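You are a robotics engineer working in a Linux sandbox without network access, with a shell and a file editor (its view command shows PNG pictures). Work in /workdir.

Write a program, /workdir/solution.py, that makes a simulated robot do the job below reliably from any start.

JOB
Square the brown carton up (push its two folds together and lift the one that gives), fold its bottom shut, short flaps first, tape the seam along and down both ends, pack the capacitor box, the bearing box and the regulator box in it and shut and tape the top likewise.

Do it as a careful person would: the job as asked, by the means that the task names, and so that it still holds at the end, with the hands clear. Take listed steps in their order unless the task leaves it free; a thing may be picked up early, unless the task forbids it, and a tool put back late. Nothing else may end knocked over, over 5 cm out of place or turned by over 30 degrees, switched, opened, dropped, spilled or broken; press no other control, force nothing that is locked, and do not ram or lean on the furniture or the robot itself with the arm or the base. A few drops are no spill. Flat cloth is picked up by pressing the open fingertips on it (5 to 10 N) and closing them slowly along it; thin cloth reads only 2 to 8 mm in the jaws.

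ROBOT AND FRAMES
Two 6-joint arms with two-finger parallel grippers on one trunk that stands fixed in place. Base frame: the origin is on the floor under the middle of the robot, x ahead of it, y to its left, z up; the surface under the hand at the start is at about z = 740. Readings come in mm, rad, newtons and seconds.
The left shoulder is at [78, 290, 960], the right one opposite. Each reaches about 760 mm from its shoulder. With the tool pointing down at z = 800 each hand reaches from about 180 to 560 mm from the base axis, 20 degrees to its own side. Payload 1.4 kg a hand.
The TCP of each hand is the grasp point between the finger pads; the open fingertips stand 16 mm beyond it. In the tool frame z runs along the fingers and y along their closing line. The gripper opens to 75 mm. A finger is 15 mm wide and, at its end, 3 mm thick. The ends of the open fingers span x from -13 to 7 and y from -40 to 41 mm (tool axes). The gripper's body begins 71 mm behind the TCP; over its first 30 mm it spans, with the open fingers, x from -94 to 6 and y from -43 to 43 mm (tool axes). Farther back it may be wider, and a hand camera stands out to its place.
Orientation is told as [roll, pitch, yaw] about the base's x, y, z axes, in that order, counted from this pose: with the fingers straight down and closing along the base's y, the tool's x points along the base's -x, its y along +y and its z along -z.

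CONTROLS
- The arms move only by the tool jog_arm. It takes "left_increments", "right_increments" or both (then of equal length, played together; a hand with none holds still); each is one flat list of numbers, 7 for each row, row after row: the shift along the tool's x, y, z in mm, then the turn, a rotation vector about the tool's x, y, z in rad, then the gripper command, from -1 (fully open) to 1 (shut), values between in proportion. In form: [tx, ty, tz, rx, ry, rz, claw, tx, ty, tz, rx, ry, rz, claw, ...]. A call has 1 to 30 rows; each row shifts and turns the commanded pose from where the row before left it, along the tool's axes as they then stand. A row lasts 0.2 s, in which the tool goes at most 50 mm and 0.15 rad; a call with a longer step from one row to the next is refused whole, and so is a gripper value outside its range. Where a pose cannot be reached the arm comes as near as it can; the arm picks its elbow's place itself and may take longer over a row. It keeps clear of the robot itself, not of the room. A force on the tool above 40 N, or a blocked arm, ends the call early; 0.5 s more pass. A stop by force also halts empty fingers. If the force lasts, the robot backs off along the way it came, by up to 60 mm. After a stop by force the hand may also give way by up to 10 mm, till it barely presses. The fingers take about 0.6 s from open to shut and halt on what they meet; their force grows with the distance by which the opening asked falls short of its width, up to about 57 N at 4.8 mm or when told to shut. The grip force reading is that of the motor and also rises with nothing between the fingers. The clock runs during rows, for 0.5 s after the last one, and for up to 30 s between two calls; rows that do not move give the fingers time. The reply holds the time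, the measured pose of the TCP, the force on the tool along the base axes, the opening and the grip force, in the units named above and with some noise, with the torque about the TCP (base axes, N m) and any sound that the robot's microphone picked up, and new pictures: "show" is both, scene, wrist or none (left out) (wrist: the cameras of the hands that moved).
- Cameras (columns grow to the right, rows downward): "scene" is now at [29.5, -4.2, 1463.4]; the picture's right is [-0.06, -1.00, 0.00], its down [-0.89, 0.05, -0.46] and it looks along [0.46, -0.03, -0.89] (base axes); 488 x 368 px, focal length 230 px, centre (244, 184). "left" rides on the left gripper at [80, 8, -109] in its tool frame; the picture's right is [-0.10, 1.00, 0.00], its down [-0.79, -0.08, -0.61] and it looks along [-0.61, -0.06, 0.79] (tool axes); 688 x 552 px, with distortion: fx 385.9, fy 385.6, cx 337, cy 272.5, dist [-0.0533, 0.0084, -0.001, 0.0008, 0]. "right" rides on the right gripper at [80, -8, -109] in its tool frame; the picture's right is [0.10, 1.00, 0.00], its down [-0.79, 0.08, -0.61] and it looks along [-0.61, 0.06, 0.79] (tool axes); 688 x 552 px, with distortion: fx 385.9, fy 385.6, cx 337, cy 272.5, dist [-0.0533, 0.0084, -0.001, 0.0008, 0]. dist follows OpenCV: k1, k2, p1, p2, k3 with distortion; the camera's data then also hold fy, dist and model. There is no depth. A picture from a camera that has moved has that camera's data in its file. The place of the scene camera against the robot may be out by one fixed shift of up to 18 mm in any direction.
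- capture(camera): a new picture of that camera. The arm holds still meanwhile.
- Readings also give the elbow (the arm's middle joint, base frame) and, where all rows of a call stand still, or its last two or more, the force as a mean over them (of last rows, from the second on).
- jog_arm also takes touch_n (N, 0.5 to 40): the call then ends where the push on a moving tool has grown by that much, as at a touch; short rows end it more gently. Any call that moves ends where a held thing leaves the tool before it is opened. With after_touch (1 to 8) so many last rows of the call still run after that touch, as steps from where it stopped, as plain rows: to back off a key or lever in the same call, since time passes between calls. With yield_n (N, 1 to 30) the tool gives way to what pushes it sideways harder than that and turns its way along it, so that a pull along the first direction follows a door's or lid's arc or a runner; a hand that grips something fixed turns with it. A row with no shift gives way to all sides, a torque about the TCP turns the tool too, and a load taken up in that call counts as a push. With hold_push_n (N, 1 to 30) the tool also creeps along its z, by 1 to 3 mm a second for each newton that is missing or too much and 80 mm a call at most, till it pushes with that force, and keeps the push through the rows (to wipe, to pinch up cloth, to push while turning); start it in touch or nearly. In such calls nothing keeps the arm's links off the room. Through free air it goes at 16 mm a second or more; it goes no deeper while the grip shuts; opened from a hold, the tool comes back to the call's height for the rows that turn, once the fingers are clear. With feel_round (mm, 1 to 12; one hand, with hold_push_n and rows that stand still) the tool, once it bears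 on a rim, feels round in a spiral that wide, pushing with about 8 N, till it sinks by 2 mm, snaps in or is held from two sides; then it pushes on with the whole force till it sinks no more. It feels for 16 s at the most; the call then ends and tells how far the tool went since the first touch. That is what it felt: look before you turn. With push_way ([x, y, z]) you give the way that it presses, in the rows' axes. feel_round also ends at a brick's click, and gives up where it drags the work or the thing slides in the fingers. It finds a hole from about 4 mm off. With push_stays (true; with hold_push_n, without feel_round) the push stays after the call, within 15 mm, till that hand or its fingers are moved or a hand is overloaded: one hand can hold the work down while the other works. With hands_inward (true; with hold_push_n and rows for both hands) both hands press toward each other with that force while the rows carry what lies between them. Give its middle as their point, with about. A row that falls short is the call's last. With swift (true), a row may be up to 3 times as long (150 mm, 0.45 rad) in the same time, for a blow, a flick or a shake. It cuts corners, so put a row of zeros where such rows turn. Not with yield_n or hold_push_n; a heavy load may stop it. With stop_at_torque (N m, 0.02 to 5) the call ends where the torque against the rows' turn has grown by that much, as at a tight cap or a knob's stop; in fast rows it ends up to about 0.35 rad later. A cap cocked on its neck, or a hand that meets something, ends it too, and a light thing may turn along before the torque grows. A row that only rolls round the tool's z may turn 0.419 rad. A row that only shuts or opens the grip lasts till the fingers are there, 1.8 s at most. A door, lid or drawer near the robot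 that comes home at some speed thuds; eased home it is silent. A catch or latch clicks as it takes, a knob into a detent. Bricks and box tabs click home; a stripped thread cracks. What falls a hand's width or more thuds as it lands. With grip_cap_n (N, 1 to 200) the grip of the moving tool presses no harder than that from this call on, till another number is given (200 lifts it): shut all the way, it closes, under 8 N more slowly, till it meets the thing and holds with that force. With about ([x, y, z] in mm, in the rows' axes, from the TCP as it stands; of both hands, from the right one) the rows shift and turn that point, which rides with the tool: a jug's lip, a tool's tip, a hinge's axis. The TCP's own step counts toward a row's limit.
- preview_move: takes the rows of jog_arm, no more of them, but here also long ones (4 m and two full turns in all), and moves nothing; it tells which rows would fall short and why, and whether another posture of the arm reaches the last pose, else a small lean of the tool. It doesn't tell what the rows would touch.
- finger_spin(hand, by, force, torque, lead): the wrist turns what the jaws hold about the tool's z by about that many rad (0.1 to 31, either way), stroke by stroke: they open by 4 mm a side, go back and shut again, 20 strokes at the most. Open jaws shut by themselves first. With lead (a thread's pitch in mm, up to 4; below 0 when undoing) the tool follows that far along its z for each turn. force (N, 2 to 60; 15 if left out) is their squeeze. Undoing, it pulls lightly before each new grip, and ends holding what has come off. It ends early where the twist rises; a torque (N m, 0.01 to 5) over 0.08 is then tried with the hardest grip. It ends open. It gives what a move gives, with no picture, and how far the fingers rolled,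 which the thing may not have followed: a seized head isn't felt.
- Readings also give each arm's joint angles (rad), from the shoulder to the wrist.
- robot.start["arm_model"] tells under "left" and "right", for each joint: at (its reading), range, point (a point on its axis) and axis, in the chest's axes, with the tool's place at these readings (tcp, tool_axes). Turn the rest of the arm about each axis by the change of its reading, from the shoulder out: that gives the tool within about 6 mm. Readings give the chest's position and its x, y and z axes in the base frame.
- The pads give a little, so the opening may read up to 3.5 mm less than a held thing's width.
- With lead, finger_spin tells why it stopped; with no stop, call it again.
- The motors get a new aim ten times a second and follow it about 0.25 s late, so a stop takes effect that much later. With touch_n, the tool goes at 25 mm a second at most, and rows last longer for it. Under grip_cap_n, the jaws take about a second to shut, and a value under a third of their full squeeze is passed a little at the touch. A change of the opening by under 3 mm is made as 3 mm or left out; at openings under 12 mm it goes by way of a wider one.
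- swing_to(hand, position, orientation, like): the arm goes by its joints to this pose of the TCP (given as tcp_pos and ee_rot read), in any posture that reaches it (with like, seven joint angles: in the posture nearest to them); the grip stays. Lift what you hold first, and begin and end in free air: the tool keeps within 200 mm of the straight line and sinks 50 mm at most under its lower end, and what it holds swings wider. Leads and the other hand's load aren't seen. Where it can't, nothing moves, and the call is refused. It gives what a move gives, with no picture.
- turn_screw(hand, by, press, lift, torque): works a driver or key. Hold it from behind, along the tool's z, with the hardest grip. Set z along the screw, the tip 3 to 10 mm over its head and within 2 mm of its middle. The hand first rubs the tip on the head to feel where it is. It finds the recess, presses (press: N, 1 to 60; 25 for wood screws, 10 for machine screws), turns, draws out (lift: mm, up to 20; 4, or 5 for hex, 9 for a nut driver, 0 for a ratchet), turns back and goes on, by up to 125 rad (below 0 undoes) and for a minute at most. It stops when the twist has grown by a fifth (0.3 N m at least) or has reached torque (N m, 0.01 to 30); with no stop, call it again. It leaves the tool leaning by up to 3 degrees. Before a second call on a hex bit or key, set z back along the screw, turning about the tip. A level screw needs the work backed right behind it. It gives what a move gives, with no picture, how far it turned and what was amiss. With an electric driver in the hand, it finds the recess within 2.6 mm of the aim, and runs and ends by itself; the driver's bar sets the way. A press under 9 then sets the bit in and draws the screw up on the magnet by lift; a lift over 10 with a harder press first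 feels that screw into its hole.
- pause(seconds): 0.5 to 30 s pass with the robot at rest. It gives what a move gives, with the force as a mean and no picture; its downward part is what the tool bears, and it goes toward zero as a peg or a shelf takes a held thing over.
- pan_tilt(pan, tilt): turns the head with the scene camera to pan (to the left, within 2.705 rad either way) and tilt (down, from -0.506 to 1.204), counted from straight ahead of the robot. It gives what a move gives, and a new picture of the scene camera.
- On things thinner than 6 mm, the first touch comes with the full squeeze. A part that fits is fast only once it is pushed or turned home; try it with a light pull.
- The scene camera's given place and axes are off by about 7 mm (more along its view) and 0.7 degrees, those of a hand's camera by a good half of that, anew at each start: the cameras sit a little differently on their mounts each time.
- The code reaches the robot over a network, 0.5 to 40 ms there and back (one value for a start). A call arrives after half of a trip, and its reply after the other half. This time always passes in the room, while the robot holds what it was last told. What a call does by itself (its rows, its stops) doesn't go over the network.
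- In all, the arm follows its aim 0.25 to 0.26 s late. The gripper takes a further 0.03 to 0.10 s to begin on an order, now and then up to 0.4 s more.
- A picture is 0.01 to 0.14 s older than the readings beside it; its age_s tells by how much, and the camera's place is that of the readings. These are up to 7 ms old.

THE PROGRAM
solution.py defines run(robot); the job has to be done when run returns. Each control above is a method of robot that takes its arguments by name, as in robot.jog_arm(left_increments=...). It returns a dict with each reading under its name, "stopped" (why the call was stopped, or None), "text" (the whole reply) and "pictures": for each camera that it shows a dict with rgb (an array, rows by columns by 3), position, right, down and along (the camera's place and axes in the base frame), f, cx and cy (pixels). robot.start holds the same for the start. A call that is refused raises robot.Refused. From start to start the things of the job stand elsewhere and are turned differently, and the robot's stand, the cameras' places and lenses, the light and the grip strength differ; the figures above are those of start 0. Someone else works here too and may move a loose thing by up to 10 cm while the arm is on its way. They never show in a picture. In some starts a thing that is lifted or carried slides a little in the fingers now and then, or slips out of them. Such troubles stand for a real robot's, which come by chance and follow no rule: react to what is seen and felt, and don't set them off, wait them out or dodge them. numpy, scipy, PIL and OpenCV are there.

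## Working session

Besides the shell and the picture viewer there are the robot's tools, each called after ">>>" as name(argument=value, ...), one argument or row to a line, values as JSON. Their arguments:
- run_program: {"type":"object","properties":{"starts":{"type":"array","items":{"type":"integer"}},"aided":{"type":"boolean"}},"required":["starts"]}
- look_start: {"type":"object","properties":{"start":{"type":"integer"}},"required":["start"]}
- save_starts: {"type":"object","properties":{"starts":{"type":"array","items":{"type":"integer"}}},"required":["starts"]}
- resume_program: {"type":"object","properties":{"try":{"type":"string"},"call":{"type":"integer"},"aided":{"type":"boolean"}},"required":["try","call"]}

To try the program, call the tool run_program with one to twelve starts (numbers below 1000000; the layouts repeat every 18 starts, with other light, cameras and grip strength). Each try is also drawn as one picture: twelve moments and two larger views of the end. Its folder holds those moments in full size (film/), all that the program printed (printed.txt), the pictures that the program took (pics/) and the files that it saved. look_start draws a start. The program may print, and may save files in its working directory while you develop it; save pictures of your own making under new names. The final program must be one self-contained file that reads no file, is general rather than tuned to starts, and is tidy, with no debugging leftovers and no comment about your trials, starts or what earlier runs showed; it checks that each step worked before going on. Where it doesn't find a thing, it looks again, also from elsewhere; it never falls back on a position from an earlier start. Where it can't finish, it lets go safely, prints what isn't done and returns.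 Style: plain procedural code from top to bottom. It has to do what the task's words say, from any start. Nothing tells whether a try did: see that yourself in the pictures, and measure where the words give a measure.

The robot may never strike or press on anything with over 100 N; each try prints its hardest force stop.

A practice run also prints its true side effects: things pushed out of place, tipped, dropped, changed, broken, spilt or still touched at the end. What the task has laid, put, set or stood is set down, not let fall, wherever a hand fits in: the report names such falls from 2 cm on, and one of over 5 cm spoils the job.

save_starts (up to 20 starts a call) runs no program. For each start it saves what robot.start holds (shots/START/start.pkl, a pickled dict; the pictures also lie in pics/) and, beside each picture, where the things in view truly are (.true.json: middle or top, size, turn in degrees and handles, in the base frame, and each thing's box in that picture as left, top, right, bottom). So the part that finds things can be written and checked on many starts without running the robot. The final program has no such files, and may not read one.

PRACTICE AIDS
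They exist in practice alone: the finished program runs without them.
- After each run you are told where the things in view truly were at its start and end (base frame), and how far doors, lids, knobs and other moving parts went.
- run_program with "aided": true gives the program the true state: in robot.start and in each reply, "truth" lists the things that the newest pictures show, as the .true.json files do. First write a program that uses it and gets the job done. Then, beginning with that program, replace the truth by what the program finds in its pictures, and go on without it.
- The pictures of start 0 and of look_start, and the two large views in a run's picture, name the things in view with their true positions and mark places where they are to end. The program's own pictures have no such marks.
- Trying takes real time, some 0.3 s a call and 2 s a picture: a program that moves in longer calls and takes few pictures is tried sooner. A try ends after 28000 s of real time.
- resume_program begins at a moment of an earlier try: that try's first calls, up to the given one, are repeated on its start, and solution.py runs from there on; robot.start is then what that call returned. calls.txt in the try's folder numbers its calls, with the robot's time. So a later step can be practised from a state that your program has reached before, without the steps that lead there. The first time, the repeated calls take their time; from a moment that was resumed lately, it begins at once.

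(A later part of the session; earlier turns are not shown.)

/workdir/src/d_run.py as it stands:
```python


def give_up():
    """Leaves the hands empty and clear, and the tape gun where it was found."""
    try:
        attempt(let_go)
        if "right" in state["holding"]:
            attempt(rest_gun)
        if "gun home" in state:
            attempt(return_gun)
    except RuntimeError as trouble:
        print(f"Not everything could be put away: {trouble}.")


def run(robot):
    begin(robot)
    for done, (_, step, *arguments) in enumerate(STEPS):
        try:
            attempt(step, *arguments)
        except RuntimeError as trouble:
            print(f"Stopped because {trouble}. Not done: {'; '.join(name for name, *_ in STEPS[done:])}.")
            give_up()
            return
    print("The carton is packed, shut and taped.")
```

>>> run_program(
  starts=[4,65,71,75,76,77,78,79,80,81],
  aided=true,
)

```text
start 4: the program ran to its end; ended at 795 s after 537 calls; force stops 0; side effects: none; picture: runs/095_start4/film.png
truly, at the start (base frame, mm): brown carton middle [440.0, -175.0, 742.0], turned -90.0 degrees; capacitor box middle [302.0, -25.0, 758.0], turned -4.0 degrees; brown carton inside top [395.0, -175.0, 818.0], turned -90.0 degrees; bearing box middle [430.0, 42.0, 754.0], turned 141.0 degrees; regulator box middle [361.0, 126.0, 762.0], turned -96.0 degrees; brown carton front bottom flap middle [351.0, -175.0, 742.0], turned to 0.0 degrees (shut 90.0, open 0.0); brown carton left bottom flap middle [355.0, -140.0, 748.0], turned to 0.0 degrees (shut 90.0, open 0.0); brown carton left wall middle [440.0, -140.0, 748.0], turned to 2.0 degrees (shut 90.0, open 0.0); brown carton back bottom flap middle [351.0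, -325.0, 751.0], turned to 0.0 degrees (shut 90.0, open 0.0); brown carton back wall middle [440.0, -325.0, 751.0], turned to 178.0 degrees (shut 90.0, open 0.0); brown carton left top flap middle [525.0, -140.0, 748.0], turned to 0.0 degrees (shut 90.0, open 0.0); brown carton front top flap middle [529.0, -175.0, 742.0], turned to 0.0 degrees (shut 90.0, open 0.0); brown carton back top flap middle [529.0, -325.0, 751.0], turned to 0.0 degrees (shut 90.0, open 0.0)
truly, at the end (base frame, mm): regulator box middle [438.0, -64.0, 768.0], turned -85.0 degrees; red tape gun middle [455.0, -620.0, 769.0], turned 12.0 degrees; brown carton left top flap middle [434.0, 7.0, 836.0], turned to 94.7 degrees (shut 90.0, open 0.0)
truly, parts that move: brown carton front bottom flap turns from 90 (shut) to 0 (open) degrees: 0 at the start, -5.7 to 90.2 on the way, 90 at the end; brown carton left bottom flap turns from 90 (shut) to 0 (open) degrees: 0 at the start, 0 to 172 on the way, 89.8 at the end; brown carton left wall turns from 90 (shut) to 0 (open) degrees: 2 at the start, 2 to 135 on the way, 87.4 at the end; brown carton back bottom flap turns from 90 (shut) to 0 (open) degrees: 0 at the start, -5.8 to 90.3 on the way, 90.1 at the end; brown carton back wall turns from 90 (shut) to 0 (open) degrees: 178 at the start, 45 to 178 on the way, 92.6 at the end; brown carton left top flap turns from 90 (shut) to 0 (open) degrees: 0 at the start, 0 to 172 on the way, 94.7 at the end; brown carton front top flap turns from 90 (shut) to 0 (open) degrees: 0 at the start, -4.9 to 90.4 on the way, 90.4 at the end; brown carton back top flap turns from 90 (shut) to 0 (open) degrees: 0 at the start, -5.9 to 90.5 on the way, 90.4 at the end

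start 65: the program ran to its end; ended at 456 s after 289 calls; force stops 0; side effects: spares back bottom is still touched; pk gun is still touched; spares front bottom is still touched; picture: runs/095_start65/film.png
truly, at the start (base frame, mm): brown carton middle [340.0, -143.0, 742.0], turned -88.0 degrees; capacitor box middle [232.0, 101.0, 758.0], turned -39.0 degrees; brown carton inside top [296.0, -145.0, 818.0], turned -88.0 degrees; bearing box middle [504.0, 117.0, 754.0], turned 130.0 degrees; regulator box middle [437.0, 233.0, 762.0], turned -48.0 degrees; brown carton left wall middle [339.0, -108.0, 748.0], turned to 2.0 degrees (shut 90.0, open 0.0); brown carton left bottom flap middle [254.0, -112.0, 748.0], turned to 0.0 degrees (shut 90.0, open 0.0); brown carton front bottom flap middle [251.0, -147.0, 742.0], turned to 0.0 degrees (shut 90.0, open 0.0); brown carton left top flap middle [423.0, -105.0, 748.0], turned to 0.0 degrees (shut 90.0, open 0.0); brown carton front top flap middle [429.0, -140.0, 742.0], turned to 0.0 degrees (shut 90.0, open 0.0); brown carton back wall middle [346.0, -293.0, 751.0], turned to 178.0 degrees (shut 90.0, open 0.0); brown carton back bottom flap middle [258.0, -297.0, 751.0], turned to 0.0 degrees (shut 90.0, open 0.0); brown carton back top flap middle [435.0, -289.0, 751.0], turned to 0.0 degrees (shut 90.0, open 0.0); carton leaflet middle [710.0, -177.0, 873.0], turned -77.0 degrees
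truly, at the end (base frame, mm): brown carton middle [348.0, -285.0, 888.0], turned -55.0 degrees; regulator box middle [275.0, 282.0, 762.0], turned -3.0 degrees; brown carton left bottom flap middle [374.0, -181.0, 919.0], turned to 94.9 degrees (shut 90.0, open 0.0); brown carton back bottom flap middle [455.0, -218.0, 932.0], turned to 70.2 degrees (shut 90.0, open 0.0); red tape gun middle [458.0, -538.0, 943.0], turned 54.0 degrees; brown carton left wall middle [348.0, -153.0, 876.0], turned to 87.4 degrees (shut 90.0, open 0.0); brown carton front bottom flap middle [379.0, -264.0, 962.0], turned to 41.1 degrees (shut 90.0, open 0.0); brown carton back wall middle [476.0, -203.0, 864.0], turned to 92.6 degrees (shut 90.0, open 0.0); brown carton right bottom flap middle [462.0, -299.0, 922.0], turned to 89.2 degrees (shut 90.0, open 0.0); brown carton left top flap middle [338.0, -161.0, 792.0], turned to 1.1 degrees (shut 90.0, open 0.0); brown carton back top flap middle [461.0, -214.0, 777.0], turned to 6.3 degrees (shut 90.0, open 0.0); brown carton right wall middle [477.0, -336.0, 876.0], turned to 87.4 degrees (shut 90.0, open 0.0); brown carton front top flap middle [338.0, -293.0, 800.0], turned to 1.2 degrees (shut 90.0, open 0.0); brown carton right top flap middle [466.0, -344.0, 792.0], turned to -0.0 degrees (shut 90.0, open 0.0); carton leaflet middle [710.0, -177.0, 873.0], turned -77.0 degrees
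truly, parts that move: brown carton left wall turns from 90 (shut) to 0 (open) degrees: 2 at the start, 2 to 135 on the way, 87.4 at the end; brown carton left bottom flap turns from 90 (shut) to 0 (open) degrees: 0 at the start, -0.5 to 172 on the way, 94.9 at the end; brown carton front bottom flap turns from 90 (shut) to 0 (open) degrees: 0 at the start, -5.5 to 79.7 on the way, 41.1 at the end; brown carton left top flap turns from 90 (shut) to 0 (open) degrees: 0 at the start, 0 to 2.8 on the way, 1.1 at the end; brown carton front top flap turns from 90 (shut) to 0 (open) degrees: 0 at the start, -1.6 to 2.3 on the way, 1.2 at the end; brown carton back wall turns from 90 (shut) to 0 (open) degrees: 178 at the start, 45 to 178 on the way, 92.6 at the end; brown carton back bottom flap turns from 90 (shut) to 0 (open) degrees: 0 at the start, -6.4 to 83.4 on the way, 70.2 at the end; brown carton back top flap turns from 90 (shut) to 0 (open) degrees: 0 at the start, -0.3 to 11 on the way, 6.3 at the end

start 71: the program ran to its end; ended at 548 s after 374 calls; force stops 0; side effects: pk bearings is still touched; picture: runs/095_start71/film.png
truly, at the start (base frame, mm): brown carton middle [290.0, -25.0, 742.0], turned -90.0 degrees; capacitor box middle [392.0, 158.0, 758.0], turned -68.0 degrees; brown carton inside top [245.0, -25.0, 818.0], turned -90.0 degrees; bearing box middle [414.0, 297.0, 754.0], turned 44.0 degrees; regulator box middle [501.0, 176.0, 762.0], turned 169.0 degrees; brown carton left wall middle [290.0, 10.0, 748.0], turned to 2.0 degrees (shut 90.0, open 0.0); brown carton left bottom flap middle [205.0, 10.0, 748.0], turned to 0.0 degrees (shut 90.0, open 0.0); brown carton front bottom flap middle [201.0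, -25.0, 742.0], turned to 0.0 degrees (shut 90.0, open 0.0); brown carton back wall middle [290.0, -175.0, 751.0], turned to 178.0 degrees (shut 90.0, open 0.0); brown carton left top flap middle [375.0, 10.0, 748.0], turned to 0.0 degrees (shut 90.0, open 0.0); brown carton front top flap middle [379.0, -25.0, 742.0], turned to 0.0 degrees (shut 90.0, open 0.0); brown carton back bottom flap middle [201.0, -175.0, 751.0], turned to 0.0 degrees (shut 90.0, open 0.0); brown carton back top flap middle [379.0, -175.0, 751.0], turned to 0.0 degrees (shut 90.0, open 0.0); carton leaflet middle [669.0, -100.0, 873.0], turned -90.0 degrees
truly, at the end (base frame, mm): brown carton middle [451.0, -4.0, 792.0], turned -91.0 degrees; capacitor box middle [425.0, -4.0, 764.0], turned -88.0 degrees; brown carton inside top [374.0, -3.0, 748.0], turned -91.0 degrees; bearing box middle [353.0, 1.0, 758.0], turned -90.0 degrees; regulator box middle [276.0, 280.0, 762.0], turned -178.0 degrees; brown carton front bottom flap middle [413.0, -4.0, 742.0], turned to 90.3 degrees (shut 90.0, open 0.0); brown carton back bottom flap middle [335.0, -9.0, 742.0], turned to 90.2 degrees (shut 90.0, open 0.0); brown carton back wall middle [297.0, -9.0, 792.0], turned to 92.5 degrees (shut 90.0, open 0.0); brown carton right bottom flap middle [372.0, -80.0, 746.0], turned to 89.9 degrees (shut 90.0, open 0.0); brown carton left bottom flap middle [376.0, 67.0, 746.0], turned to 89.9 degrees (shut 90.0, open 0.0); brown carton right wall middle [373.0, -118.0, 792.0], turned to 87.5 degrees (shut 90.0, open 0.0); brown carton left wall middle [375.0, 105.0, 792.0], turned to 87.5 degrees (shut 90.0, open 0.0); brown carton back top flap middle [298.0, -9.0, 881.0], turned to 0.4 degrees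 (shut 90.0, open 0.0); brown carton front top flap middle [452.0, -4.0, 881.0], turned to -1.4 degrees (shut 90.0, open 0.0); brown carton right top flap middle [373.0, -119.0, 877.0], turned to -1.4 degrees (shut 90.0, open 0.0); brown carton left top flap middle [375.0, 105.0, 877.0], turned to -0.0 degrees (shut 90.0, open 0.0)
truly, parts that move: brown carton left wall turns from 90 (shut) to 0 (open) degrees: 2 at the start, 2 to 133.9 on the way, 87.5 at the end; brown carton left bottom flap turns from 90 (shut) to 0 (open) degrees: 0 at the start, 0 to 172 on the way, 89.9 at the end; brown carton front bottom flap turns from 90 (shut) to 0 (open) degrees: 0 at the start, -4.8 to 90.4 on the way, 90.3 at the end; brown carton back wall turns from 90 (shut) to 0 (open) degrees: 178 at the start, 46.1 to 178 on the way, 92.5 at the end; brown carton left top flap turns from 90 (shut) to 0 (open) degrees: 0 at the start, 0 to 0 on the way, -0 at the end; brown carton front top flap turns from 90 (shut) to 0 (open) degrees: 0 at the start, -5.9 to 5.3 on the way, -1.4 at the end; brown carton back bottom flap turns from 90 (shut) to 0 (open) degrees: 0 at the start, -6.6 to 90.4 on the way, 90.2 at the end; brown carton back top flap turns from 90 (shut) to 0 (open) degrees: 0 at the start, 0 to 7.5 on the way, 0.4 at the end

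start 75: the program ran to its end; ended at 846 s after 578 calls; force stops 0; side effects: none; picture: runs/095_start75/film.png
truly, at the start (base frame, mm): brown carton middle [525.0, -205.0, 742.0], turned -103.0 degrees; capacitor box middle [516.0, -5.0, 758.0], turned 11.0 degrees; brown carton inside top [482.0, -195.0, 818.0], turned -103.0 degrees; bearing box middle [303.0, -87.0, 754.0], turned 14.0 degrees; regulator box middle [454.0, 195.0, 762.0], turned -26.0 degrees; brown carton back bottom flap middle [405.0, -331.0, 751.0], turned to 0.0 degrees (shut 90.0, open 0.0); brown carton front bottom flap middle [439.0, -185.0, 742.0], turned to 0.0 degrees (shut 90.0, open 0.0); brown carton left bottom flap middle [451.0, -152.0, 748.0], turned to 0.0 degrees (shut 90.0, open 0.0); brown carton back wall middle [491.0, -351.0, 751.0], turned to 178.0 degrees (shut 90.0, open 0.0); brown carton left wall middle [533.0, -171.0, 748.0], turned to 2.0 degrees (shut 90.0, open 0.0); brown carton back top flap middle [578.0, -372.0, 751.0], turned to 0.0 degrees (shut 90.0, open 0.0); brown carton front top flap middle [612.0, -226.0, 742.0], turned to 0.0 degrees (shut 90.0, open 0.0); brown carton left top flap middle [616.0, -191.0, 748.0], turned to 0.0 degrees (shut 90.0, open 0.0); red tape gun middle [472.0, -609.0, 769.0], turned -7.0 degrees
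truly, at the end (base frame, mm): brown carton middle [513.0, -73.0, 792.0], turned -90.0 degrees; capacitor box middle [491.0, -74.0, 763.0], turned -88.0 degrees; regulator box middle [438.0, -77.0, 768.0], turned -87.0 degrees; red tape gun middle [470.0, -616.0, 769.0], turned -7.0 degrees; brown carton left top flap middle [438.0, -2.0, 837.0], turned to 92.6 degrees (shut 90.0, open 0.0)
truly, parts that move: brown carton back bottom flap turns from 90 (shut) to 0 (open) degrees: 0 at the start, -5.1 to 90.5 on the way, 90.2 at the end; brown carton front bottom flap turns from 90 (shut) to 0 (open) degrees: 0 at the start, -6.7 to 90.5 on the way, 90 at the end; brown carton left bottom flap turns from 90 (shut) to 0 (open) degrees: 0 at the start, 0 to 172 on the way, 91.7 at the end; brown carton back wall turns from 90 (shut) to 0 (open) degrees: 178 at the start, 46.3 to 178 on the way, 92.6 at the end; brown carton left wall turns from 90 (shut) to 0 (open) degrees: 2 at the start, 2 to 133.7 on the way, 87.4 at the end; brown carton back top flap turns from 90 (shut) to 0 (open) degrees: 0 at the start, -4.6 to 90.4 on the way, 90.4 at the end; brown carton front top flap turns from 90 (shut) to 0 (open) degrees: 0 at the start, -5.8 to 90.4 on the way, 90.4 at the end; brown carton left top flap turns from 90 (shut) to 0 (open) degrees: 0 at the start, 0 to 172 on the way, 92.6 at the end

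start 76: the program ran to its end; ended at 810 s after 554 calls; force stops 0; side effects: none; picture: runs/095_start76/film.png
truly, at the start (base frame, mm): brown carton middle [440.0, -175.0, 742.0], turned -90.0 degrees; capacitor box middle [302.0, -25.0, 758.0], turned -4.0 degrees; brown carton inside top [395.0, -175.0, 818.0], turned -90.0 degrees; bearing box middle [430.0, 42.0, 754.0], turned 141.0 degrees; regulator box middle [361.0, 126.0, 762.0], turned -96.0 degrees; brown carton left bottom flap middle [355.0, -140.0, 748.0], turned to 0.0 degrees (shut 90.0, open 0.0); brown carton front bottom flap middle [351.0, -175.0, 742.0], turned to 0.0 degrees (shut 90.0, open 0.0); brown carton left wall middle [440.0, -140.0, 748.0], turned to 2.0 degrees (shut 90.0, open 0.0); brown carton back bottom flap middle [351.0, -325.0, 751.0], turned to 0.0 degrees (shut 90.0, open 0.0); brown carton back wall middle [440.0, -325.0, 751.0], turned to 178.0 degrees (shut 90.0, open 0.0); brown carton left top flap middle [525.0, -140.0, 748.0], turned to 0.0 degrees (shut 90.0, open 0.0); brown carton front top flap middle [529.0, -175.0, 742.0], turned to 0.0 degrees (shut 90.0, open 0.0); brown carton back top flap middle [529.0, -325.0, 751.0], turned to 0.0 degrees (shut 90.0, open 0.0)
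truly, at the end (base frame, mm): brown carton middle [514.0, -61.0, 792.0], turned -88.0 degrees; red tape gun middle [457.0, -617.0, 769.0], turned 12.0 degrees; brown carton left wall middle [434.0, 45.0, 792.0], turned to 87.4 degrees (shut 90.0, open 0.0); brown carton left top flap middle [437.0, 7.0, 838.0], turned to 91.3 degrees (shut 90.0, open 0.0)
truly, parts that move: brown carton left bottom flap turns from 90 (shut) to 0 (open) degrees: 0 at the start, 0 to 172 on the way, 89.8 at the end; brown carton front bottom flap turns from 90 (shut) to 0 (open) degrees: 0 at the start, -4.9 to 90.3 on the way, 90.1 at the end; brown carton left wall turns from 90 (shut) to 0 (open) degrees: 2 at the start, 2 to 135 on the way, 87.4 at the end; brown carton back bottom flap turns from 90 (shut) to 0 (open) degrees: 0 at the start, -4.8 to 90.3 on the way, 90.1 at the end; brown carton back wall turns from 90 (shut) to 0 (open) degrees: 178 at the start, 45 to 178 on the way, 92.6 at the end; brown carton left top flap turns from 90 (shut) to 0 (open) degrees: 0 at the start, 0 to 172 on the way, 91.3 at the end; brown carton front top flap turns from 90 (shut) to 0 (open) degrees: 0 at the start, -5.3 to 90.4 on the way, 90.3 at the end; brown carton back top flap turns from 90 (shut) to 0 (open) degrees: 0 at the start, -4.5 to 90.5 on the way, 90.4 at the end

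start 77: the program ran to its end; ended at 818 s after 564 calls; force stops 0; side effects: none; picture: runs/095_start77/film.png
truly, at the start (base frame, mm): brown carton middle [459.0, -12.0, 742.0], turned -102.0 degrees; capacitor box middle [323.0, 314.0, 758.0], turned -18.0 degrees; brown carton inside top [415.0, -3.0, 818.0], turned -102.0 degrees; bearing box middle [310.0, 151.0, 754.0], turned 96.0 degrees; regulator box middle [514.0, 247.0, 762.0], turned 131.0 degrees; brown carton back bottom flap middle [342.0, -141.0, 751.0], turned to 0.0 degrees (shut 90.0, open 0.0); brown carton front bottom flap middle [372.0, 5.0, 742.0], turned to 0.0 degrees (shut 90.0, open 0.0); brown carton left bottom flap middle [383.0, 39.0, 748.0], turned to 0.0 degrees (shut 90.0, open 0.0); brown carton back wall middle [429.0, -159.0, 751.0], turned to 178.0 degrees (shut 90.0, open 0.0); brown carton left wall middle [466.0, 22.0, 748.0], turned to 2.0 degrees (shut 90.0, open 0.0); brown carton back top flap middle [516.0, -177.0, 751.0], turned to 0.0 degrees (shut 90.0, open 0.0); brown carton front top flap middle [546.0, -30.0, 742.0], turned to 0.0 degrees (shut 90.0, open 0.0); brown carton left top flap middle [549.0, 5.0, 748.0], turned to 0.0 degrees (shut 90.0, open 0.0)
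truly, at the end (base frame, mm): brown carton middle [516.0, -63.0, 792.0], turned -86.0 degrees; red tape gun middle [522.0, -474.0, 769.0], turned 10.0 degrees; brown carton left top flap middle [436.0, 3.0, 837.0], turned to 93.5 degrees (shut 90.0, open 0.0); brown carton right wall middle [446.0, -183.0, 792.0], turned to 87.4 degrees (shut 90.0, open 0.0)
truly, parts that move: brown carton back bottom flap turns from 90 (shut) to 0 (open) degrees: 0 at the start, -6.1 to 90.6 on the way, 90 at the end; brown carton front bottom flap turns from 90 (shut) to 0 (open) degrees: 0 at the start, -4.7 to 90.4 on the way, 90.2 at the end; brown carton left bottom flap turns from 90 (shut) to 0 (open) degrees: 0 at the start, 0 to 172 on the way, 89.8 at the end; brown carton back wall turns from 90 (shut) to 0 (open) degrees: 178 at the start, 45.8 to 178 on the way, 92.6 at the end; brown carton left wall turns from 90 (shut) to 0 (open) degrees: 2 at the start, 2 to 134.2 on the way, 87.4 at the end; brown carton back top flap turns from 90 (shut) to 0 (open) degrees: 0 at the start, -4.1 to 90 on the way, 90 at the end; brown carton front top flap turns from 90 (shut) to 0 (open) degrees: 0 at the start, -5.8 to 90.4 on the way, 90.4 at the end; brown carton left top flap turns from 90 (shut) to 0 (open) degrees: 0 at the start, 0 to 172 on the way, 93.5 at the end

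start 78: the program ran to its end; ended at 784 s after 525 calls; force stops 0; side effects: none; picture: runs/095_start78/film.png
truly, at the start (base frame, mm): brown carton middle [375.0, -150.0, 742.0], turned -81.0 degrees; capacitor box middle [348.0, 160.0, 758.0], turned -73.0 degrees; brown carton inside top [331.0, -157.0, 818.0], turned -81.0 degrees; bearing box middle [414.0, 45.0, 754.0], turned 22.0 degrees; regulator box middle [502.0, 148.0, 762.0], turned 177.0 degrees; brown carton front bottom flap middle [287.0, -164.0, 742.0], turned to 0.0 degrees (shut 90.0, open 0.0); brown carton left wall middle [369.0, -115.0, 748.0], turned to 2.0 degrees (shut 90.0, open 0.0); brown carton left bottom flap middle [285.0, -129.0, 748.0], turned to 0.0 degrees (shut 90.0, open 0.0); brown carton back wall middle [399.0, -298.0, 751.0], turned to 178.0 degrees (shut 90.0, open 0.0); brown carton back bottom flap middle [311.0, -312.0, 751.0], turned to 0.0 degrees (shut 90.0, open 0.0); brown carton front top flap middle [463.0, -135.0, 742.0], turned to 0.0 degrees (shut 90.0, open 0.0); brown carton left top flap middle [453.0, -101.0, 748.0], turned to 0.0 degrees (shut 90.0, open 0.0); brown carton back top flap middle [487.0, -283.0, 751.0], turned to 0.0 degrees (shut 90.0, open 0.0); carton leaflet middle [707.0, -111.0, 873.0], turned -91.0 degrees
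truly, at the end (base frame, mm): regulator box middle [441.0, -70.0, 768.0], turned 85.0 degrees; brown carton left wall middle [427.0, 40.0, 792.0], turned to 87.4 degrees (shut 90.0, open 0.0); red tape gun middle [546.0, -600.0, 769.0], turned 17.0 degrees; brown carton left top flap middle [430.0, 2.0, 837.0], turned to 93.1 degrees (shut 90.0, open 0.0)
truly, parts that move: brown carton front bottom flap turns from 90 (shut) to 0 (open) degrees: 0 at the start, -8.7 to 90.3 on the way, 90.1 at the end; brown carton left wall turns from 90 (shut) to 0 (open) degrees: 2 at the start, 2 to 135 on the way, 87.4 at the end; brown carton left bottom flap turns from 90 (shut) to 0 (open) degrees: 0 at the start, 0 to 172 on the way, 89.7 at the end; brown carton back wall turns from 90 (shut) to 0 (open) degrees: 178 at the start, 45 to 178 on the way, 92.6 at the end; brown carton back bottom flap turns from 90 (shut) to 0 (open) degrees: 0 at the start, -5.9 to 90.3 on the way, 90.1 at the end; brown carton front top flap turns from 90 (shut) to 0 (open) degrees: 0 at the start, -5.7 to 90.4 on the way, 90.4 at the end; brown carton left top flap turns from 90 (shut) to 0 (open) degrees: 0 at the start, 0 to 172 on the way, 93.1 at the end; brown carton back top flap turns from 90 (shut) to 0 (open) degrees: 0 at the start, -6.5 to 90.4 on the way, 90.3 at the end

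start 79: the program ran to its end; ended at 830 s after 566 calls; force stops 0; side effects: none; picture: runs/095_start79/film.png
truly, at the start (base frame, mm): brown carton middle [340.0, -215.0, 742.0], turned -99.0 degrees; capacitor box middle [398.0, 137.0, 758.0], turned -139.0 degrees; brown carton inside top [296.0, -208.0, 818.0], turned -99.0 degrees; bearing box middle [274.0, 27.0, 754.0], turned -77.0 degrees; regulator box middle [506.0, 126.0, 762.0], turned 81.0 degrees; brown carton left wall middle [346.0, -180.0, 748.0], turned to 2.0 degrees (shut 90.0, open 0.0); brown carton left bottom flap middle [262.0, -166.0, 748.0], turned to 0.0 degrees (shut 90.0, open 0.0); brown carton front bottom flap middle [253.0, -200.0, 742.0], turned to 0.0 degrees (shut 90.0, open 0.0); brown carton left top flap middle [430.0, -194.0, 748.0], turned to 0.0 degrees (shut 90.0, open 0.0); brown carton front top flap middle [428.0, -229.0, 742.0], turned to 0.0 degrees (shut 90.0, open 0.0); brown carton back wall middle [316.0, -363.0, 751.0], turned to 178.0 degrees (shut 90.0, open 0.0); brown carton back bottom flap middle [228.0, -348.0, 751.0], turned to 0.0 degrees (shut 90.0, open 0.0); brown carton back top flap middle [404.0, -377.0, 751.0], turned to 0.0 degrees (shut 90.0, open 0.0); carton leaflet middle [719.0, -250.0, 873.0], turned -90.0 degrees
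truly, at the end (base frame, mm): brown carton middle [509.0, -62.0, 792.0], turned -86.0 degrees; regulator box middle [433.0, -68.0, 768.0], turned 95.0 degrees; red tape gun middle [352.0, -626.0, 769.0], turned 9.0 degrees; brown carton left top flap middle [430.0, 3.0, 836.0], turned to 94.9 degrees (shut 90.0, open 0.0)
truly, parts that move: brown carton left wall turns from 90 (shut) to 0 (open) degrees: 2 at the start, 2 to 133.5 on the way, 87.4 at the end; brown carton left bottom flap turns from 90 (shut) to 0 (open) degrees: 0 at the start, 0 to 172 on the way, 89.8 at the end; brown carton front bottom flap turns from 90 (shut) to 0 (open) degrees: 0 at the start, -6.1 to 90.4 on the way, 90 at the end; brown carton left top flap turns from 90 (shut) to 0 (open) degrees: 0 at the start, 0 to 172 on the way, 94.9 at the end; brown carton front top flap turns from 90 (shut) to 0 (open) degrees: 0 at the start, -5.7 to 90.5 on the way, 90.4 at the end; brown carton back wall turns from 90 (shut) to 0 (open) degrees: 178 at the start, 46.5 to 178 on the way, 92.6 at the end; brown carton back bottom flap turns from 90 (shut) to 0 (open) degrees: 0 at the start, -5.7 to 90.5 on the way, 90.2 at the end; brown carton back top flap turns from 90 (shut) to 0 (open) degrees: 0 at the start, -4.1 to 90.3 on the way, 90.3 at the end

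start 80: the program ran to its end; ended at 836 s after 566 calls; force stops 0; side effects: none; picture: runs/095_start80/film.png
truly, at the start (base frame, mm): brown carton middle [539.0, -193.0, 742.0], turned -103.0 degrees; capacitor box middle [351.0, -29.0, 758.0], turned 142.0 degrees; brown carton inside top [496.0, -183.0, 818.0], turned -103.0 degrees; bearing box middle [372.0, 69.0, 754.0], turned 58.0 degrees; regulator box middle [543.0, 102.0, 762.0], turned -100.0 degrees; brown carton back bottom flap middle [418.0, -319.0, 751.0], turned to 0.0 degrees (shut 90.0, open 0.0); brown carton front bottom flap middle [453.0, -173.0, 742.0], turned to 0.0 degrees (shut 90.0, open 0.0); brown carton left bottom flap middle [464.0, -140.0, 748.0], turned to 0.0 degrees (shut 90.0, open 0.0); brown carton back wall middle [505.0, -339.0, 751.0], turned to 178.0 degrees (shut 90.0, open 0.0); brown carton left wall middle [547.0, -159.0, 748.0], turned to 2.0 degrees (shut 90.0, open 0.0); brown carton back top flap middle [591.0, -360.0, 751.0], turned to 0.0 degrees (shut 90.0, open 0.0); brown carton front top flap middle [626.0, -214.0, 742.0], turned to 0.0 degrees (shut 90.0, open 0.0); brown carton left top flap middle [630.0, -179.0, 748.0], turned to 0.0 degrees (shut 90.0, open 0.0)
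truly, at the end (base frame, mm): brown carton middle [518.0, -74.0, 792.0], turned -91.0 degrees; capacitor box middle [497.0, -86.0, 764.0], turned 90.0 degrees; regulator box middle [445.0, -89.0, 768.0], turned 90.0 degrees
truly, parts that move: brown carton back bottom flap turns from 90 (shut) to 0 (open) degrees: 0 at the start, -2.5 to 90.3 on the way, 90.1 at the end; brown carton front bottom flap turns from 90 (shut) to 0 (open) degrees: 0 at the start, -9.3 to 90.3 on the way, 90.1 at the end; brown carton left bottom flap turns from 90 (shut) to 0 (open) degrees: 0 at the start, 0 to 171.2 on the way, 89.8 at the end; brown carton back wall turns from 90 (shut) to 0 (open) degrees: 178 at the start, 45 to 178 on the way, 92.6 at the end; brown carton left wall turns from 90 (shut) to 0 (open) degrees: 2 at the start, 2 to 135 on the way, 87.4 at the end; brown carton back top flap turns from 90 (shut) to 0 (open) degrees: 0 at the start, -8.3 to 90.3 on the way, 90.3 at the end; brown carton front top flap turns from 90 (shut) to 0 (open) degrees: 0 at the start, -1.4 to 90.1 on the way, 90 at the end; brown carton left top flap turns from 90 (shut) to 0 (open) degrees: 0 at the start, -1.3 to 167.9 on the way, 90 at the end

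start 81: the program ran to its end; ended at 715 s after 511 calls; force stops 0; side effects: pk regulator is still touched; picture: runs/095_start81/film.png
truly, at the start (base frame, mm): brown carton middle [476.0, -199.0, 742.0], turned -76.0 degrees; capacitor box middle [268.0, -6.0, 758.0], turned -163.0 degrees; brown carton inside top [433.0, -210.0, 818.0], turned -76.0 degrees; bearing box middle [277.0, -84.0, 754.0], turned -130.0 degrees; regulator box middle [531.0, 12.0, 762.0], turned -88.0 degrees; brown carton front bottom flap middle [390.0, -221.0, 742.0], turned to 0.0 degrees (shut 90.0, open 0.0); brown carton left bottom flap middle [385.0, -186.0, 748.0], turned to 0.0 degrees (shut 90.0, open 0.0); brown carton back bottom flap middle [428.0, -366.0, 751.0], turned to 0.0 degrees (shut 90.0, open 0.0); brown carton left wall middle [467.0, -165.0, 748.0], turned to 2.0 degrees (shut 90.0, open 0.0); brown carton back wall middle [514.0, -344.0, 751.0], turned to 178.0 degrees (shut 90.0, open 0.0); brown carton left top flap middle [550.0, -143.0, 748.0], turned to 0.0 degrees (shut 90.0, open 0.0); brown carton front top flap middle [562.0, -177.0, 742.0], turned to 0.0 degrees (shut 90.0, open 0.0); brown carton back top flap middle [600.0, -322.0, 751.0], turned to 0.0 degrees (shut 90.0, open 0.0)
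truly, at the end (base frame, mm): brown carton middle [436.0, 5.0, 792.0], turned -92.0 degrees; capacitor box middle [415.0, 6.0, 763.0], turned 90.0 degrees; brown carton inside top [360.0, 7.0, 748.0], turned -92.0 degrees; bearing box middle [319.0, 8.0, 758.0], turned -123.0 degrees; regulator box middle [351.0, 15.0, 817.0], turned -91.0 degrees; brown carton back wall middle [283.0, 4.0, 792.0], turned to 92.6 degrees (shut 90.0, open 0.0); brown carton back top flap middle [283.0, 3.0, 881.0], turned to 0.7 degrees (shut 90.0, open 0.0); brown carton back bottom flap middle [321.0, 2.0, 742.0], turned to 90.1 degrees (shut 90.0, open 0.0); brown carton front bottom flap middle [398.0, 6.0, 742.0], turned to 90.1 degrees (shut 90.0, open 0.0); brown carton front top flap middle [436.0, 5.0, 881.0], turned to 1.3 degrees (shut 90.0, open 0.0); brown carton left bottom flap middle [364.0, 78.0, 746.0], turned to 89.8 degrees (shut 90.0, open 0.0); brown carton right bottom flap middle [355.0, -70.0, 746.0], turned to 89.8 degrees (shut 90.0, open 0.0); brown carton left wall middle [363.0, 116.0, 792.0], turned to 87.4 degrees (shut 90.0, open 0.0); brown carton right wall middle [356.0, -108.0, 792.0], turned to 87.4 degrees (shut 90.0, open 0.0); brown carton left top flap middle [363.0, 115.0, 877.0], turned to 1.1 degrees (shut 90.0, open 0.0); brown carton right top flap middle [356.0, -108.0, 877.0], turned to -0.8 degrees (shut 90.0, open 0.0)
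truly, parts that move: brown carton front bottom flap turns from 90 (shut) to 0 (open) degrees: 0 at the start, -7.1 to 90.3 on the way, 90.1 at the end; brown carton left bottom flap turns from 90 (shut) to 0 (open) degrees: 0 at the start, 0 to 172 on the way, 89.8 at the end; brown carton back bottom flap turns from 90 (shut) to 0 (open) degrees: 0 at the start, -3.6 to 90.3 on the way, 90.1 at the end; brown carton left wall turns from 90 (shut) to 0 (open) degrees: 2 at the start, 2 to 135 on the way, 87.4 at the end; brown carton back wall turns from 90 (shut) to 0 (open) degrees: 178 at the start, 45 to 178 on the way, 92.6 at the end; brown carton left top flap turns from 90 (shut) to 0 (open) degrees: 0 at the start, 0 to 1.2 on the way, 1.1 at the end; brown carton front top flap turns from 90 (shut) to 0 (open) degrees: 0 at the start, -5.4 to 9 on the way, 1.3 at the end; brown carton back top flap turns from 90 (shut) to 0 (open) degrees: 0 at the start, -0.1 to 5.5 on the way, 0.7 at the end
```

```bash
cd /workdir; ./s 095 | grep -v "snap, rip'\]\| tape \[\|== put" | cut -c1-190; grep -h "== fold the short flaps of the top" runs/095*/log.txt | sed 's/.*cap/cap/'
```

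```text
#### 095_start4
 ## 328 ['the left forearm leant on something, up to 4 N']
 ## 329 ['the left forearm leant on something, up to 5 N']
 ## 330 ['the left forearm leant on something, up to 10 N']
 ## 331 ['the left forearm leant on something, up to 4 N']
 537 == end t=795 real=825 | w=87 tl=95 [434 -67 792] yaw -89
#### 095_start65
 v bearing box 25 f386 [11 -19 2] (50, 40, 28)
 v capacitor box 35 f386 [-5 -15 2] (75, 36, 36)
 230 !! the long flaps did not shut | w=87 bb=67 bf=41 bl=95 br=89 tb=6 [415 -246 875] yaw -53 tilt [-0 -82 -8]
 248 !! the long flaps did not shut | w=87 bb=72 bf=41 bl=95 br=89 [421 -228 878] yaw -59 tilt [0 -78 -12]
 289 !! the long flaps did not shut | w=87 bb=70 bf=41 bl=95 br=89 tb=6 [412 -244 876] yaw -55 tilt [-0 -81 -9]
require:319 < press_flaps:1316 < tape_seam:1453 < attempt:1588 RuntimeError('the long flaps did not shut')
 289 failed | w=87 bb=70 bf=41 bl=95 br=89 tb=6 [412 -244 876] yaw -55 tilt [-0 -81 -9]
#### 095_start71
 302 !! what was held slipped out of the fingers | w=88 [363 -10 792] yaw -87 cap [-4 -28 -48] 2/3
 ## 336 ['the left forearm leant on something, up to 5 N']
 ## 337 ['the left forearm leant on something, up to 4 N']
 ## 339 ['the left forearm leant on something, up to 5 N']
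 ## 340 ['the left forearm leant on something, up to 4 N']
 ## 347 ['the left forearm leant on something, up to 5 N']
 ## 348 ['the left forearm leant on something, up to 5 N']
 348 !! the fingers find no room in the carton | w=88 [373 -7 792] yaw -91 cap [-3 -28 -51] 3/3 bea [-9 -34 10] 3/0
 v bearing box 359 unseen
 v bearing box 360 unseen
 v bearing box 362 unseen
 v bearing box 364 unseen
 v bearing box 366 unseen
 v bearing box 368 unseen
 v bearing box 370 f386 [9 -11 88] (50, 40, 28)
 v bearing box 372 f386 [1 -17 -2] (50, 40, 28)
 374 !! the bearing box was missed | w=88 [374 -7 792] yaw -91 cap [-3 -28 -51] 3/3 bea [-7 -34 21] 1/0
require:319 < take_hold:297 < take_box:763 < clear_work_place:813 < pack_box:1513 < attempt:1588 RuntimeError('the bearing box was missed')
 374 failed | w=88 [374 -7 792] yaw -91 cap [-3 -28 -51] 3/3 bea [-7 -34 21] 1/0
#### 095_start75
 ## 371 ['the left forearm leant on something, up to 4 N']
 578 == end t=846 real=896 | w=87 tl=93 [436 -76 792] yaw -90
#### 095_start76
 v regulator box 16 f386 [10 -10 -4] (70, 50, 45)
 274 !! the capacitor box was missed | w=87 [365 -10 792] yaw -81
 ## 343 ['the left forearm leant on something, up to 5 N']
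 ## 344 ['the left forearm leant on something, up to 6 N']
 ## 345 ['the left forearm leant on something, up to 4 N']
 554 == end t=810 real=864 | w=87 tl=91 [438 -67 792] yaw -88
#### 095_start77
 ## 349 ['the left forearm leant on something, up to 5 N']
 ## 350 ['the left forearm leant on something, up to 5 N']
 564 == end t=818 real=862 | w=87 tl=94 [439 -71 792] yaw -86
#### 095_start78
 ## 293 ['the left forearm leant on something, up to 6 N']
 ## 324 ['the left forearm leant on something, up to 8 N']
 ## 494 ['heard: snap, rip, snap, rip, snap']
 525 == end t=784 real=853 | w=87 tl=93 [431 -72 792] yaw -88
#### 095_start79
 ## 352 ['the left forearm leant on something, up to 7 N']
 566 == end t=830 real=869 | w=87 tl=95 [433 -70 792] yaw -86
#### 095_start80
 v bearing box 25 f386 [3 15 0] (50, 40, 28)
 v capacitor box 34 f386 [-1 14 0] (75, 36, 36)
 362 !! what was held slipped out of the fingers | w=87 [358 -32 792] yaw -79 cap [14 -28 -56] 0/4
 v regulator box 375 f424 [2 -4 0] (70, 45, 50)
 v regulator box 377 f424 [3 -3 -0] (70, 45, 50)
 566 == end t=836 real=856
#### 095_start81
 ## 35 ["left hand out of reach, approached as far as the arm can: row 2 (row 2: the arm would meet the robot's body; short by 16.0 mm and 0.0 rad)"]
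 35 !! a move fell short | w=2 [495 -271 746] yaw -75
 ## 50 ["left hand out of reach, approached as far as the arm can: row 2 (row 2: the arm would meet the robot's body; short by 16.0 mm and 0.0 rad)"]
 50 !! a move fell short | w=2 [495 -271 746] yaw -75
 ## 372 ['the left forearm leant on something, up to 5 N']
 415 !! the regulator box finds no room in the carton | w=87 [360 4 792] yaw -92 cap [-3 -29 -55] 2/3 reg [-13 25 8] -0/5 bea [-2 -34 42] -32/0
 463 !! the regulator box finds no room in the carton | w=87 [360 4 792] yaw -92 cap [-4 -29 -55] 2/3 reg [-9 23 8] 2/4 bea [-3 -34 41] -31/0
 511 !! the regulator box finds no room in the carton | w=87 [360 4 792] yaw -92 cap [-4 -29 -55] 2/3 reg [-11 25 9] 1/3 bea [-2 -34 41] -31/0
require:319 < pack_box:1522 < attempt:1588 RuntimeError('the regulator box finds no room in the carton')
 511 failed | w=87 [360 4 792] yaw -92 cap [-4 -29 -55] 2/3 reg [-11 25 9] 1/3 bea [-2 -34 41] -31/0
cap [ -9. -28. -55.] 2/3 reg [ -4. -24.  -2.] 3/3 bea [  3. -35.  49.] 0/0
cap [ -0. -28. -56.] 1/3 reg [  3. -24.  -3.] 2/3 bea [  9. -34.  49.] 2/0
cap [ -4. -29. -57.] 0/90 reg [-11. -24. -11.] -5/3 bea [ -3. -35.  42.] -23/0
cap [ -3. -28. -57.] -0/3 reg [ -5. -23.  -8.] 1/3 bea [ -5. -34.  49.] -10/0
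cap [ -4. -29. -57.] -0/3 reg [ -4. -24.  -6.] -5/3 bea [ -5. -34.  49.] -10/0
cap [ -3. -28. -57.] 0/3 reg [ -3. -24.  -2.] 2/3 bea [  0. -34.  49.] 5/0
cap [ 14. -28. -56.] 0/4 reg [ 15. -23.  -2.] 0/4 bea [ 12. -33.  52.] -1/4
```

```bash
cd /workdir; wc -l src/*.py; grep -n "^def \|^STEPS" src/a_base.py src/b_look.py src/c_job.py src/d_run.py | awk -F: '{printf "%s:%s:%s\n",$1,$2,$3}' | sed 's/src\///' | tr '\n' ';' | cut -c1-6000
```

```text
  319 src/a_base.py
  365 src/b_look.py
  919 src/c_job.py
   24 src/d_run.py
  189 src/devwrap.py
   81 src/dry.py
   11 src/util.py
   39 src/vt.py
 1947 total
a_base.py:58:def vec(*values);a_base.py:62:def unit(v);a_base.py:66:def turn(rotation_vector);a_base.py:70:def turn_between(a, b);a_base.py:74:def blend(a, b, degrees);a_base.py:79:def axes(z, x);a_base.py:85:def shifted(pose, shift);a_base.py:89:def heading(R);a_base.py:93:def wrapped(angle, period=2 * np.pi);a_base.py:99:def arm_chain(hand, q);a_base.py:113:def solve_arm(hand, pose);a_base.py:133:def reachable(hand, pose, margin=0.08);a_base.py:137:def leaned_into_reach(hand, pose, force=0 * Z);a_base.py:147:def within_ranges(hand, pose);a_base.py:154:def loaded(hand, pose, force, at=None, moment=(0, 0, 0));a_base.py:164:def hand_spheres(hand, pose, opening);a_base.py:178:def arm_spheres(hand, q, opening);a_base.py:187:def clearance(spheres, place, yaw, size);a_base.py:195:def ask(control, **arguments);a_base.py:204:def pose_of(hand);a_base.py:210:def gap_of(hand);a_base.py:214:def cut_into_rows(paths, step, spin);a_base.py:229:def increments(hand, poses);a_base.py:236:def move(paths, step=45.0, spin=0.145, opening=None, **options);a_base.py:260:def restore_aim(hand);a_base.py:269:def route(hand, *goals);a_base.py:282:def settle(hand, pose, tolerance=2.5);a_base.py:291:def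 grip(hand, opening, **options);a_base.py:296:def take_hold(hand, thing, width, force=200, leeway=8);a_base.py:301:def raised(hand, azimuth, reach);a_base.py:306:def aside(hand);a_base.py:311:def step_aside(*hands);a_base.py:317:def require(condition, failure);b_look.py:5:def view_of(camera, picture);b_look.py:34:def look(camera, swing=0.0);b_look.py:41:def project(view, points);b_look.py:46:def point_at(view, pixel, height);b_look.py:51:def sample(view, image, points);b_look.py:57:def likeness(view, colour);b_look.py:65:def evidence(view, colour);b_look.py:76:def agreement(view, shape);b_look.py:92:def fit(view, shape_of, guess, steps, stiffness=0.0);b_look.py:109:def best_fit(view, kinds, steps, stiffness=0.0);b_look.py:117:def displacement(view, shape, pivot);b_look.py:126:def inside_table(place);b_look.py:131:def patches(view, colour, height, least);b_look.py:146:def prism(outline, low, high);b_look.py:150:def disc(x, y, radius);b_look.py:154:def box_shape(name, size, numbers);b_look.py:160:def fingertip_shape(pose, numbers);b_look.py:165:def carton_shape(carton, numbers);b_look.py:182:def known_carton(**changes);b_look.py:196:def gun_shape(view, place, G);b_look.py:201:def resting_gun(lie, numbers);b_look.py:207:def resting_gun_shape(view, lie, numbers);b_look.py:213:def find_table(view);b_look.py:225:def calibrate_head_camera(before);b_look.py:255:def more_and_more_views(hand);b_look.py:267:def search(thing, find, hand="left");b_look.py:275:def box_in(view, name);b_look.py:286:def carton_in(view, **changes);b_look.py:300:def gun_in(view);b_look.py:314:def look_at_carton();b_look.py:318:def confirm_carton();b_look.py:327:def offset_in(view, hand, thing, shape, limit);b_look.py:335:def carton_offset(hand);b_look.py:339:def locate_boxes();b_look.py:345:def locate_gun();b_look.py:349:def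 gun_offset();b_look.py:354:def survey();c_job.py:5:def carton_walls();c_job.py:14:def box_grasp(name, like=None);c_job.py:32:def above(hand, pose, height);c_job.py:36:def at_carton(place, distance);c_job.py:40:def clear_above(hand, pose, height);c_job.py:45:def draw_nearer(name);c_job.py:58:def take_box(name);c_job.py:86:def release_box(spare);c_job.py:93:def stock_place();c_job.py:102:def stock_box();c_job.py:120:def boxes_in_the_way(leeway);c_job.py:126:def clear_work_place(leeway=0);c_job.py:137:def carton_axes();c_job.py:143:def poker(hand, point, along, lean, force=0 * Z);c_job.py:149:def at_folds(middle, along, spare, height, force=0.0, press=0.0);c_job.py:155:def together(*stations);c_job.py:159:def slide_flat();c_job.py:174:def square_up();c_job.py:215:def stand_up(stance, goal, yaw);c_job.py:252:def lead_carton(path, step, twist=0.0);c_job.py:269:def slide_carton(site);c_job.py:278:def carton_near(site, limit);c_job.py:285:def rim_height();c_job.py:290:def long_hinge(side);c_job.py:297:def hold_near_flap(holder);c_job.py:316:def fold_short_flap(holder, pusher, tilt);c_job.py:364:def fold_short_flaps();c_job.py:377:def flap_pinch(side, depth, radius, angle);c_job.py:385:def roll_long_flap(side, pinch);c_job.py:402:def crease_long_flap(name);c_job.py:429:def gun_grasp(place, yaw);c_job.py:433:def gun_near(place, yaw);c_job.py:437:def lead_gun(path);c_job.py:450:def shift_gun(goal, goal_yaw);c_job.py:466:def roll_gun_over();c_job.py:477:def tip_gun(lower);c_job.py:494:def bring_gun(site);c_job.py:511:def carrying_gun(pose, force=0 * Z);c_job.py:519:def gun_aim(roller, along, lean, force=0 * Z);c_job.py:527:def gun_waiting(height=45);c_job.py:531:def gun_spheres(pose);c_job.py:537:def gun_rising(pose);c_job.py:552:def take_gun();c_job.py:567:def rest_gun();c_job.py:580:def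 return_gun();c_job.py:586:def seam_top();c_job.py:590:def roller_at();c_job.py:596:def roll(*stations);c_job.py:615:def press_flaps();c_job.py:635:def sight_gun();c_job.py:646:def sight_roller();c_job.py:665:def feel_far_wall();c_job.py:672:def start_tape();c_job.py:703:def hold_down(place, offset);c_job.py:714:def finish_tape();c_job.py:735:def cut_tape();c_job.py:743:def tape_shown();c_job.py:753:def withdraw_gun();c_job.py:761:def tape_seam();c_job.py:784:def lay_on_side();c_job.py:796:def in_carton(aside, height);c_job.py:803:def lower_hand(aside, level);c_job.py:816:def push_to_wall(side);c_job.py:826:def pack_box(name, side);c_job.py:853:def shutting(side);c_job.py:863:STEPS = [("find the things", survey),;c_job.py:877:def let_go();c_job.py:900:def attempt(step, *arguments);c_job.py:913:def begin(robot);d_run.py:3:def give_up();d_run.py:15:def run(robot);
```

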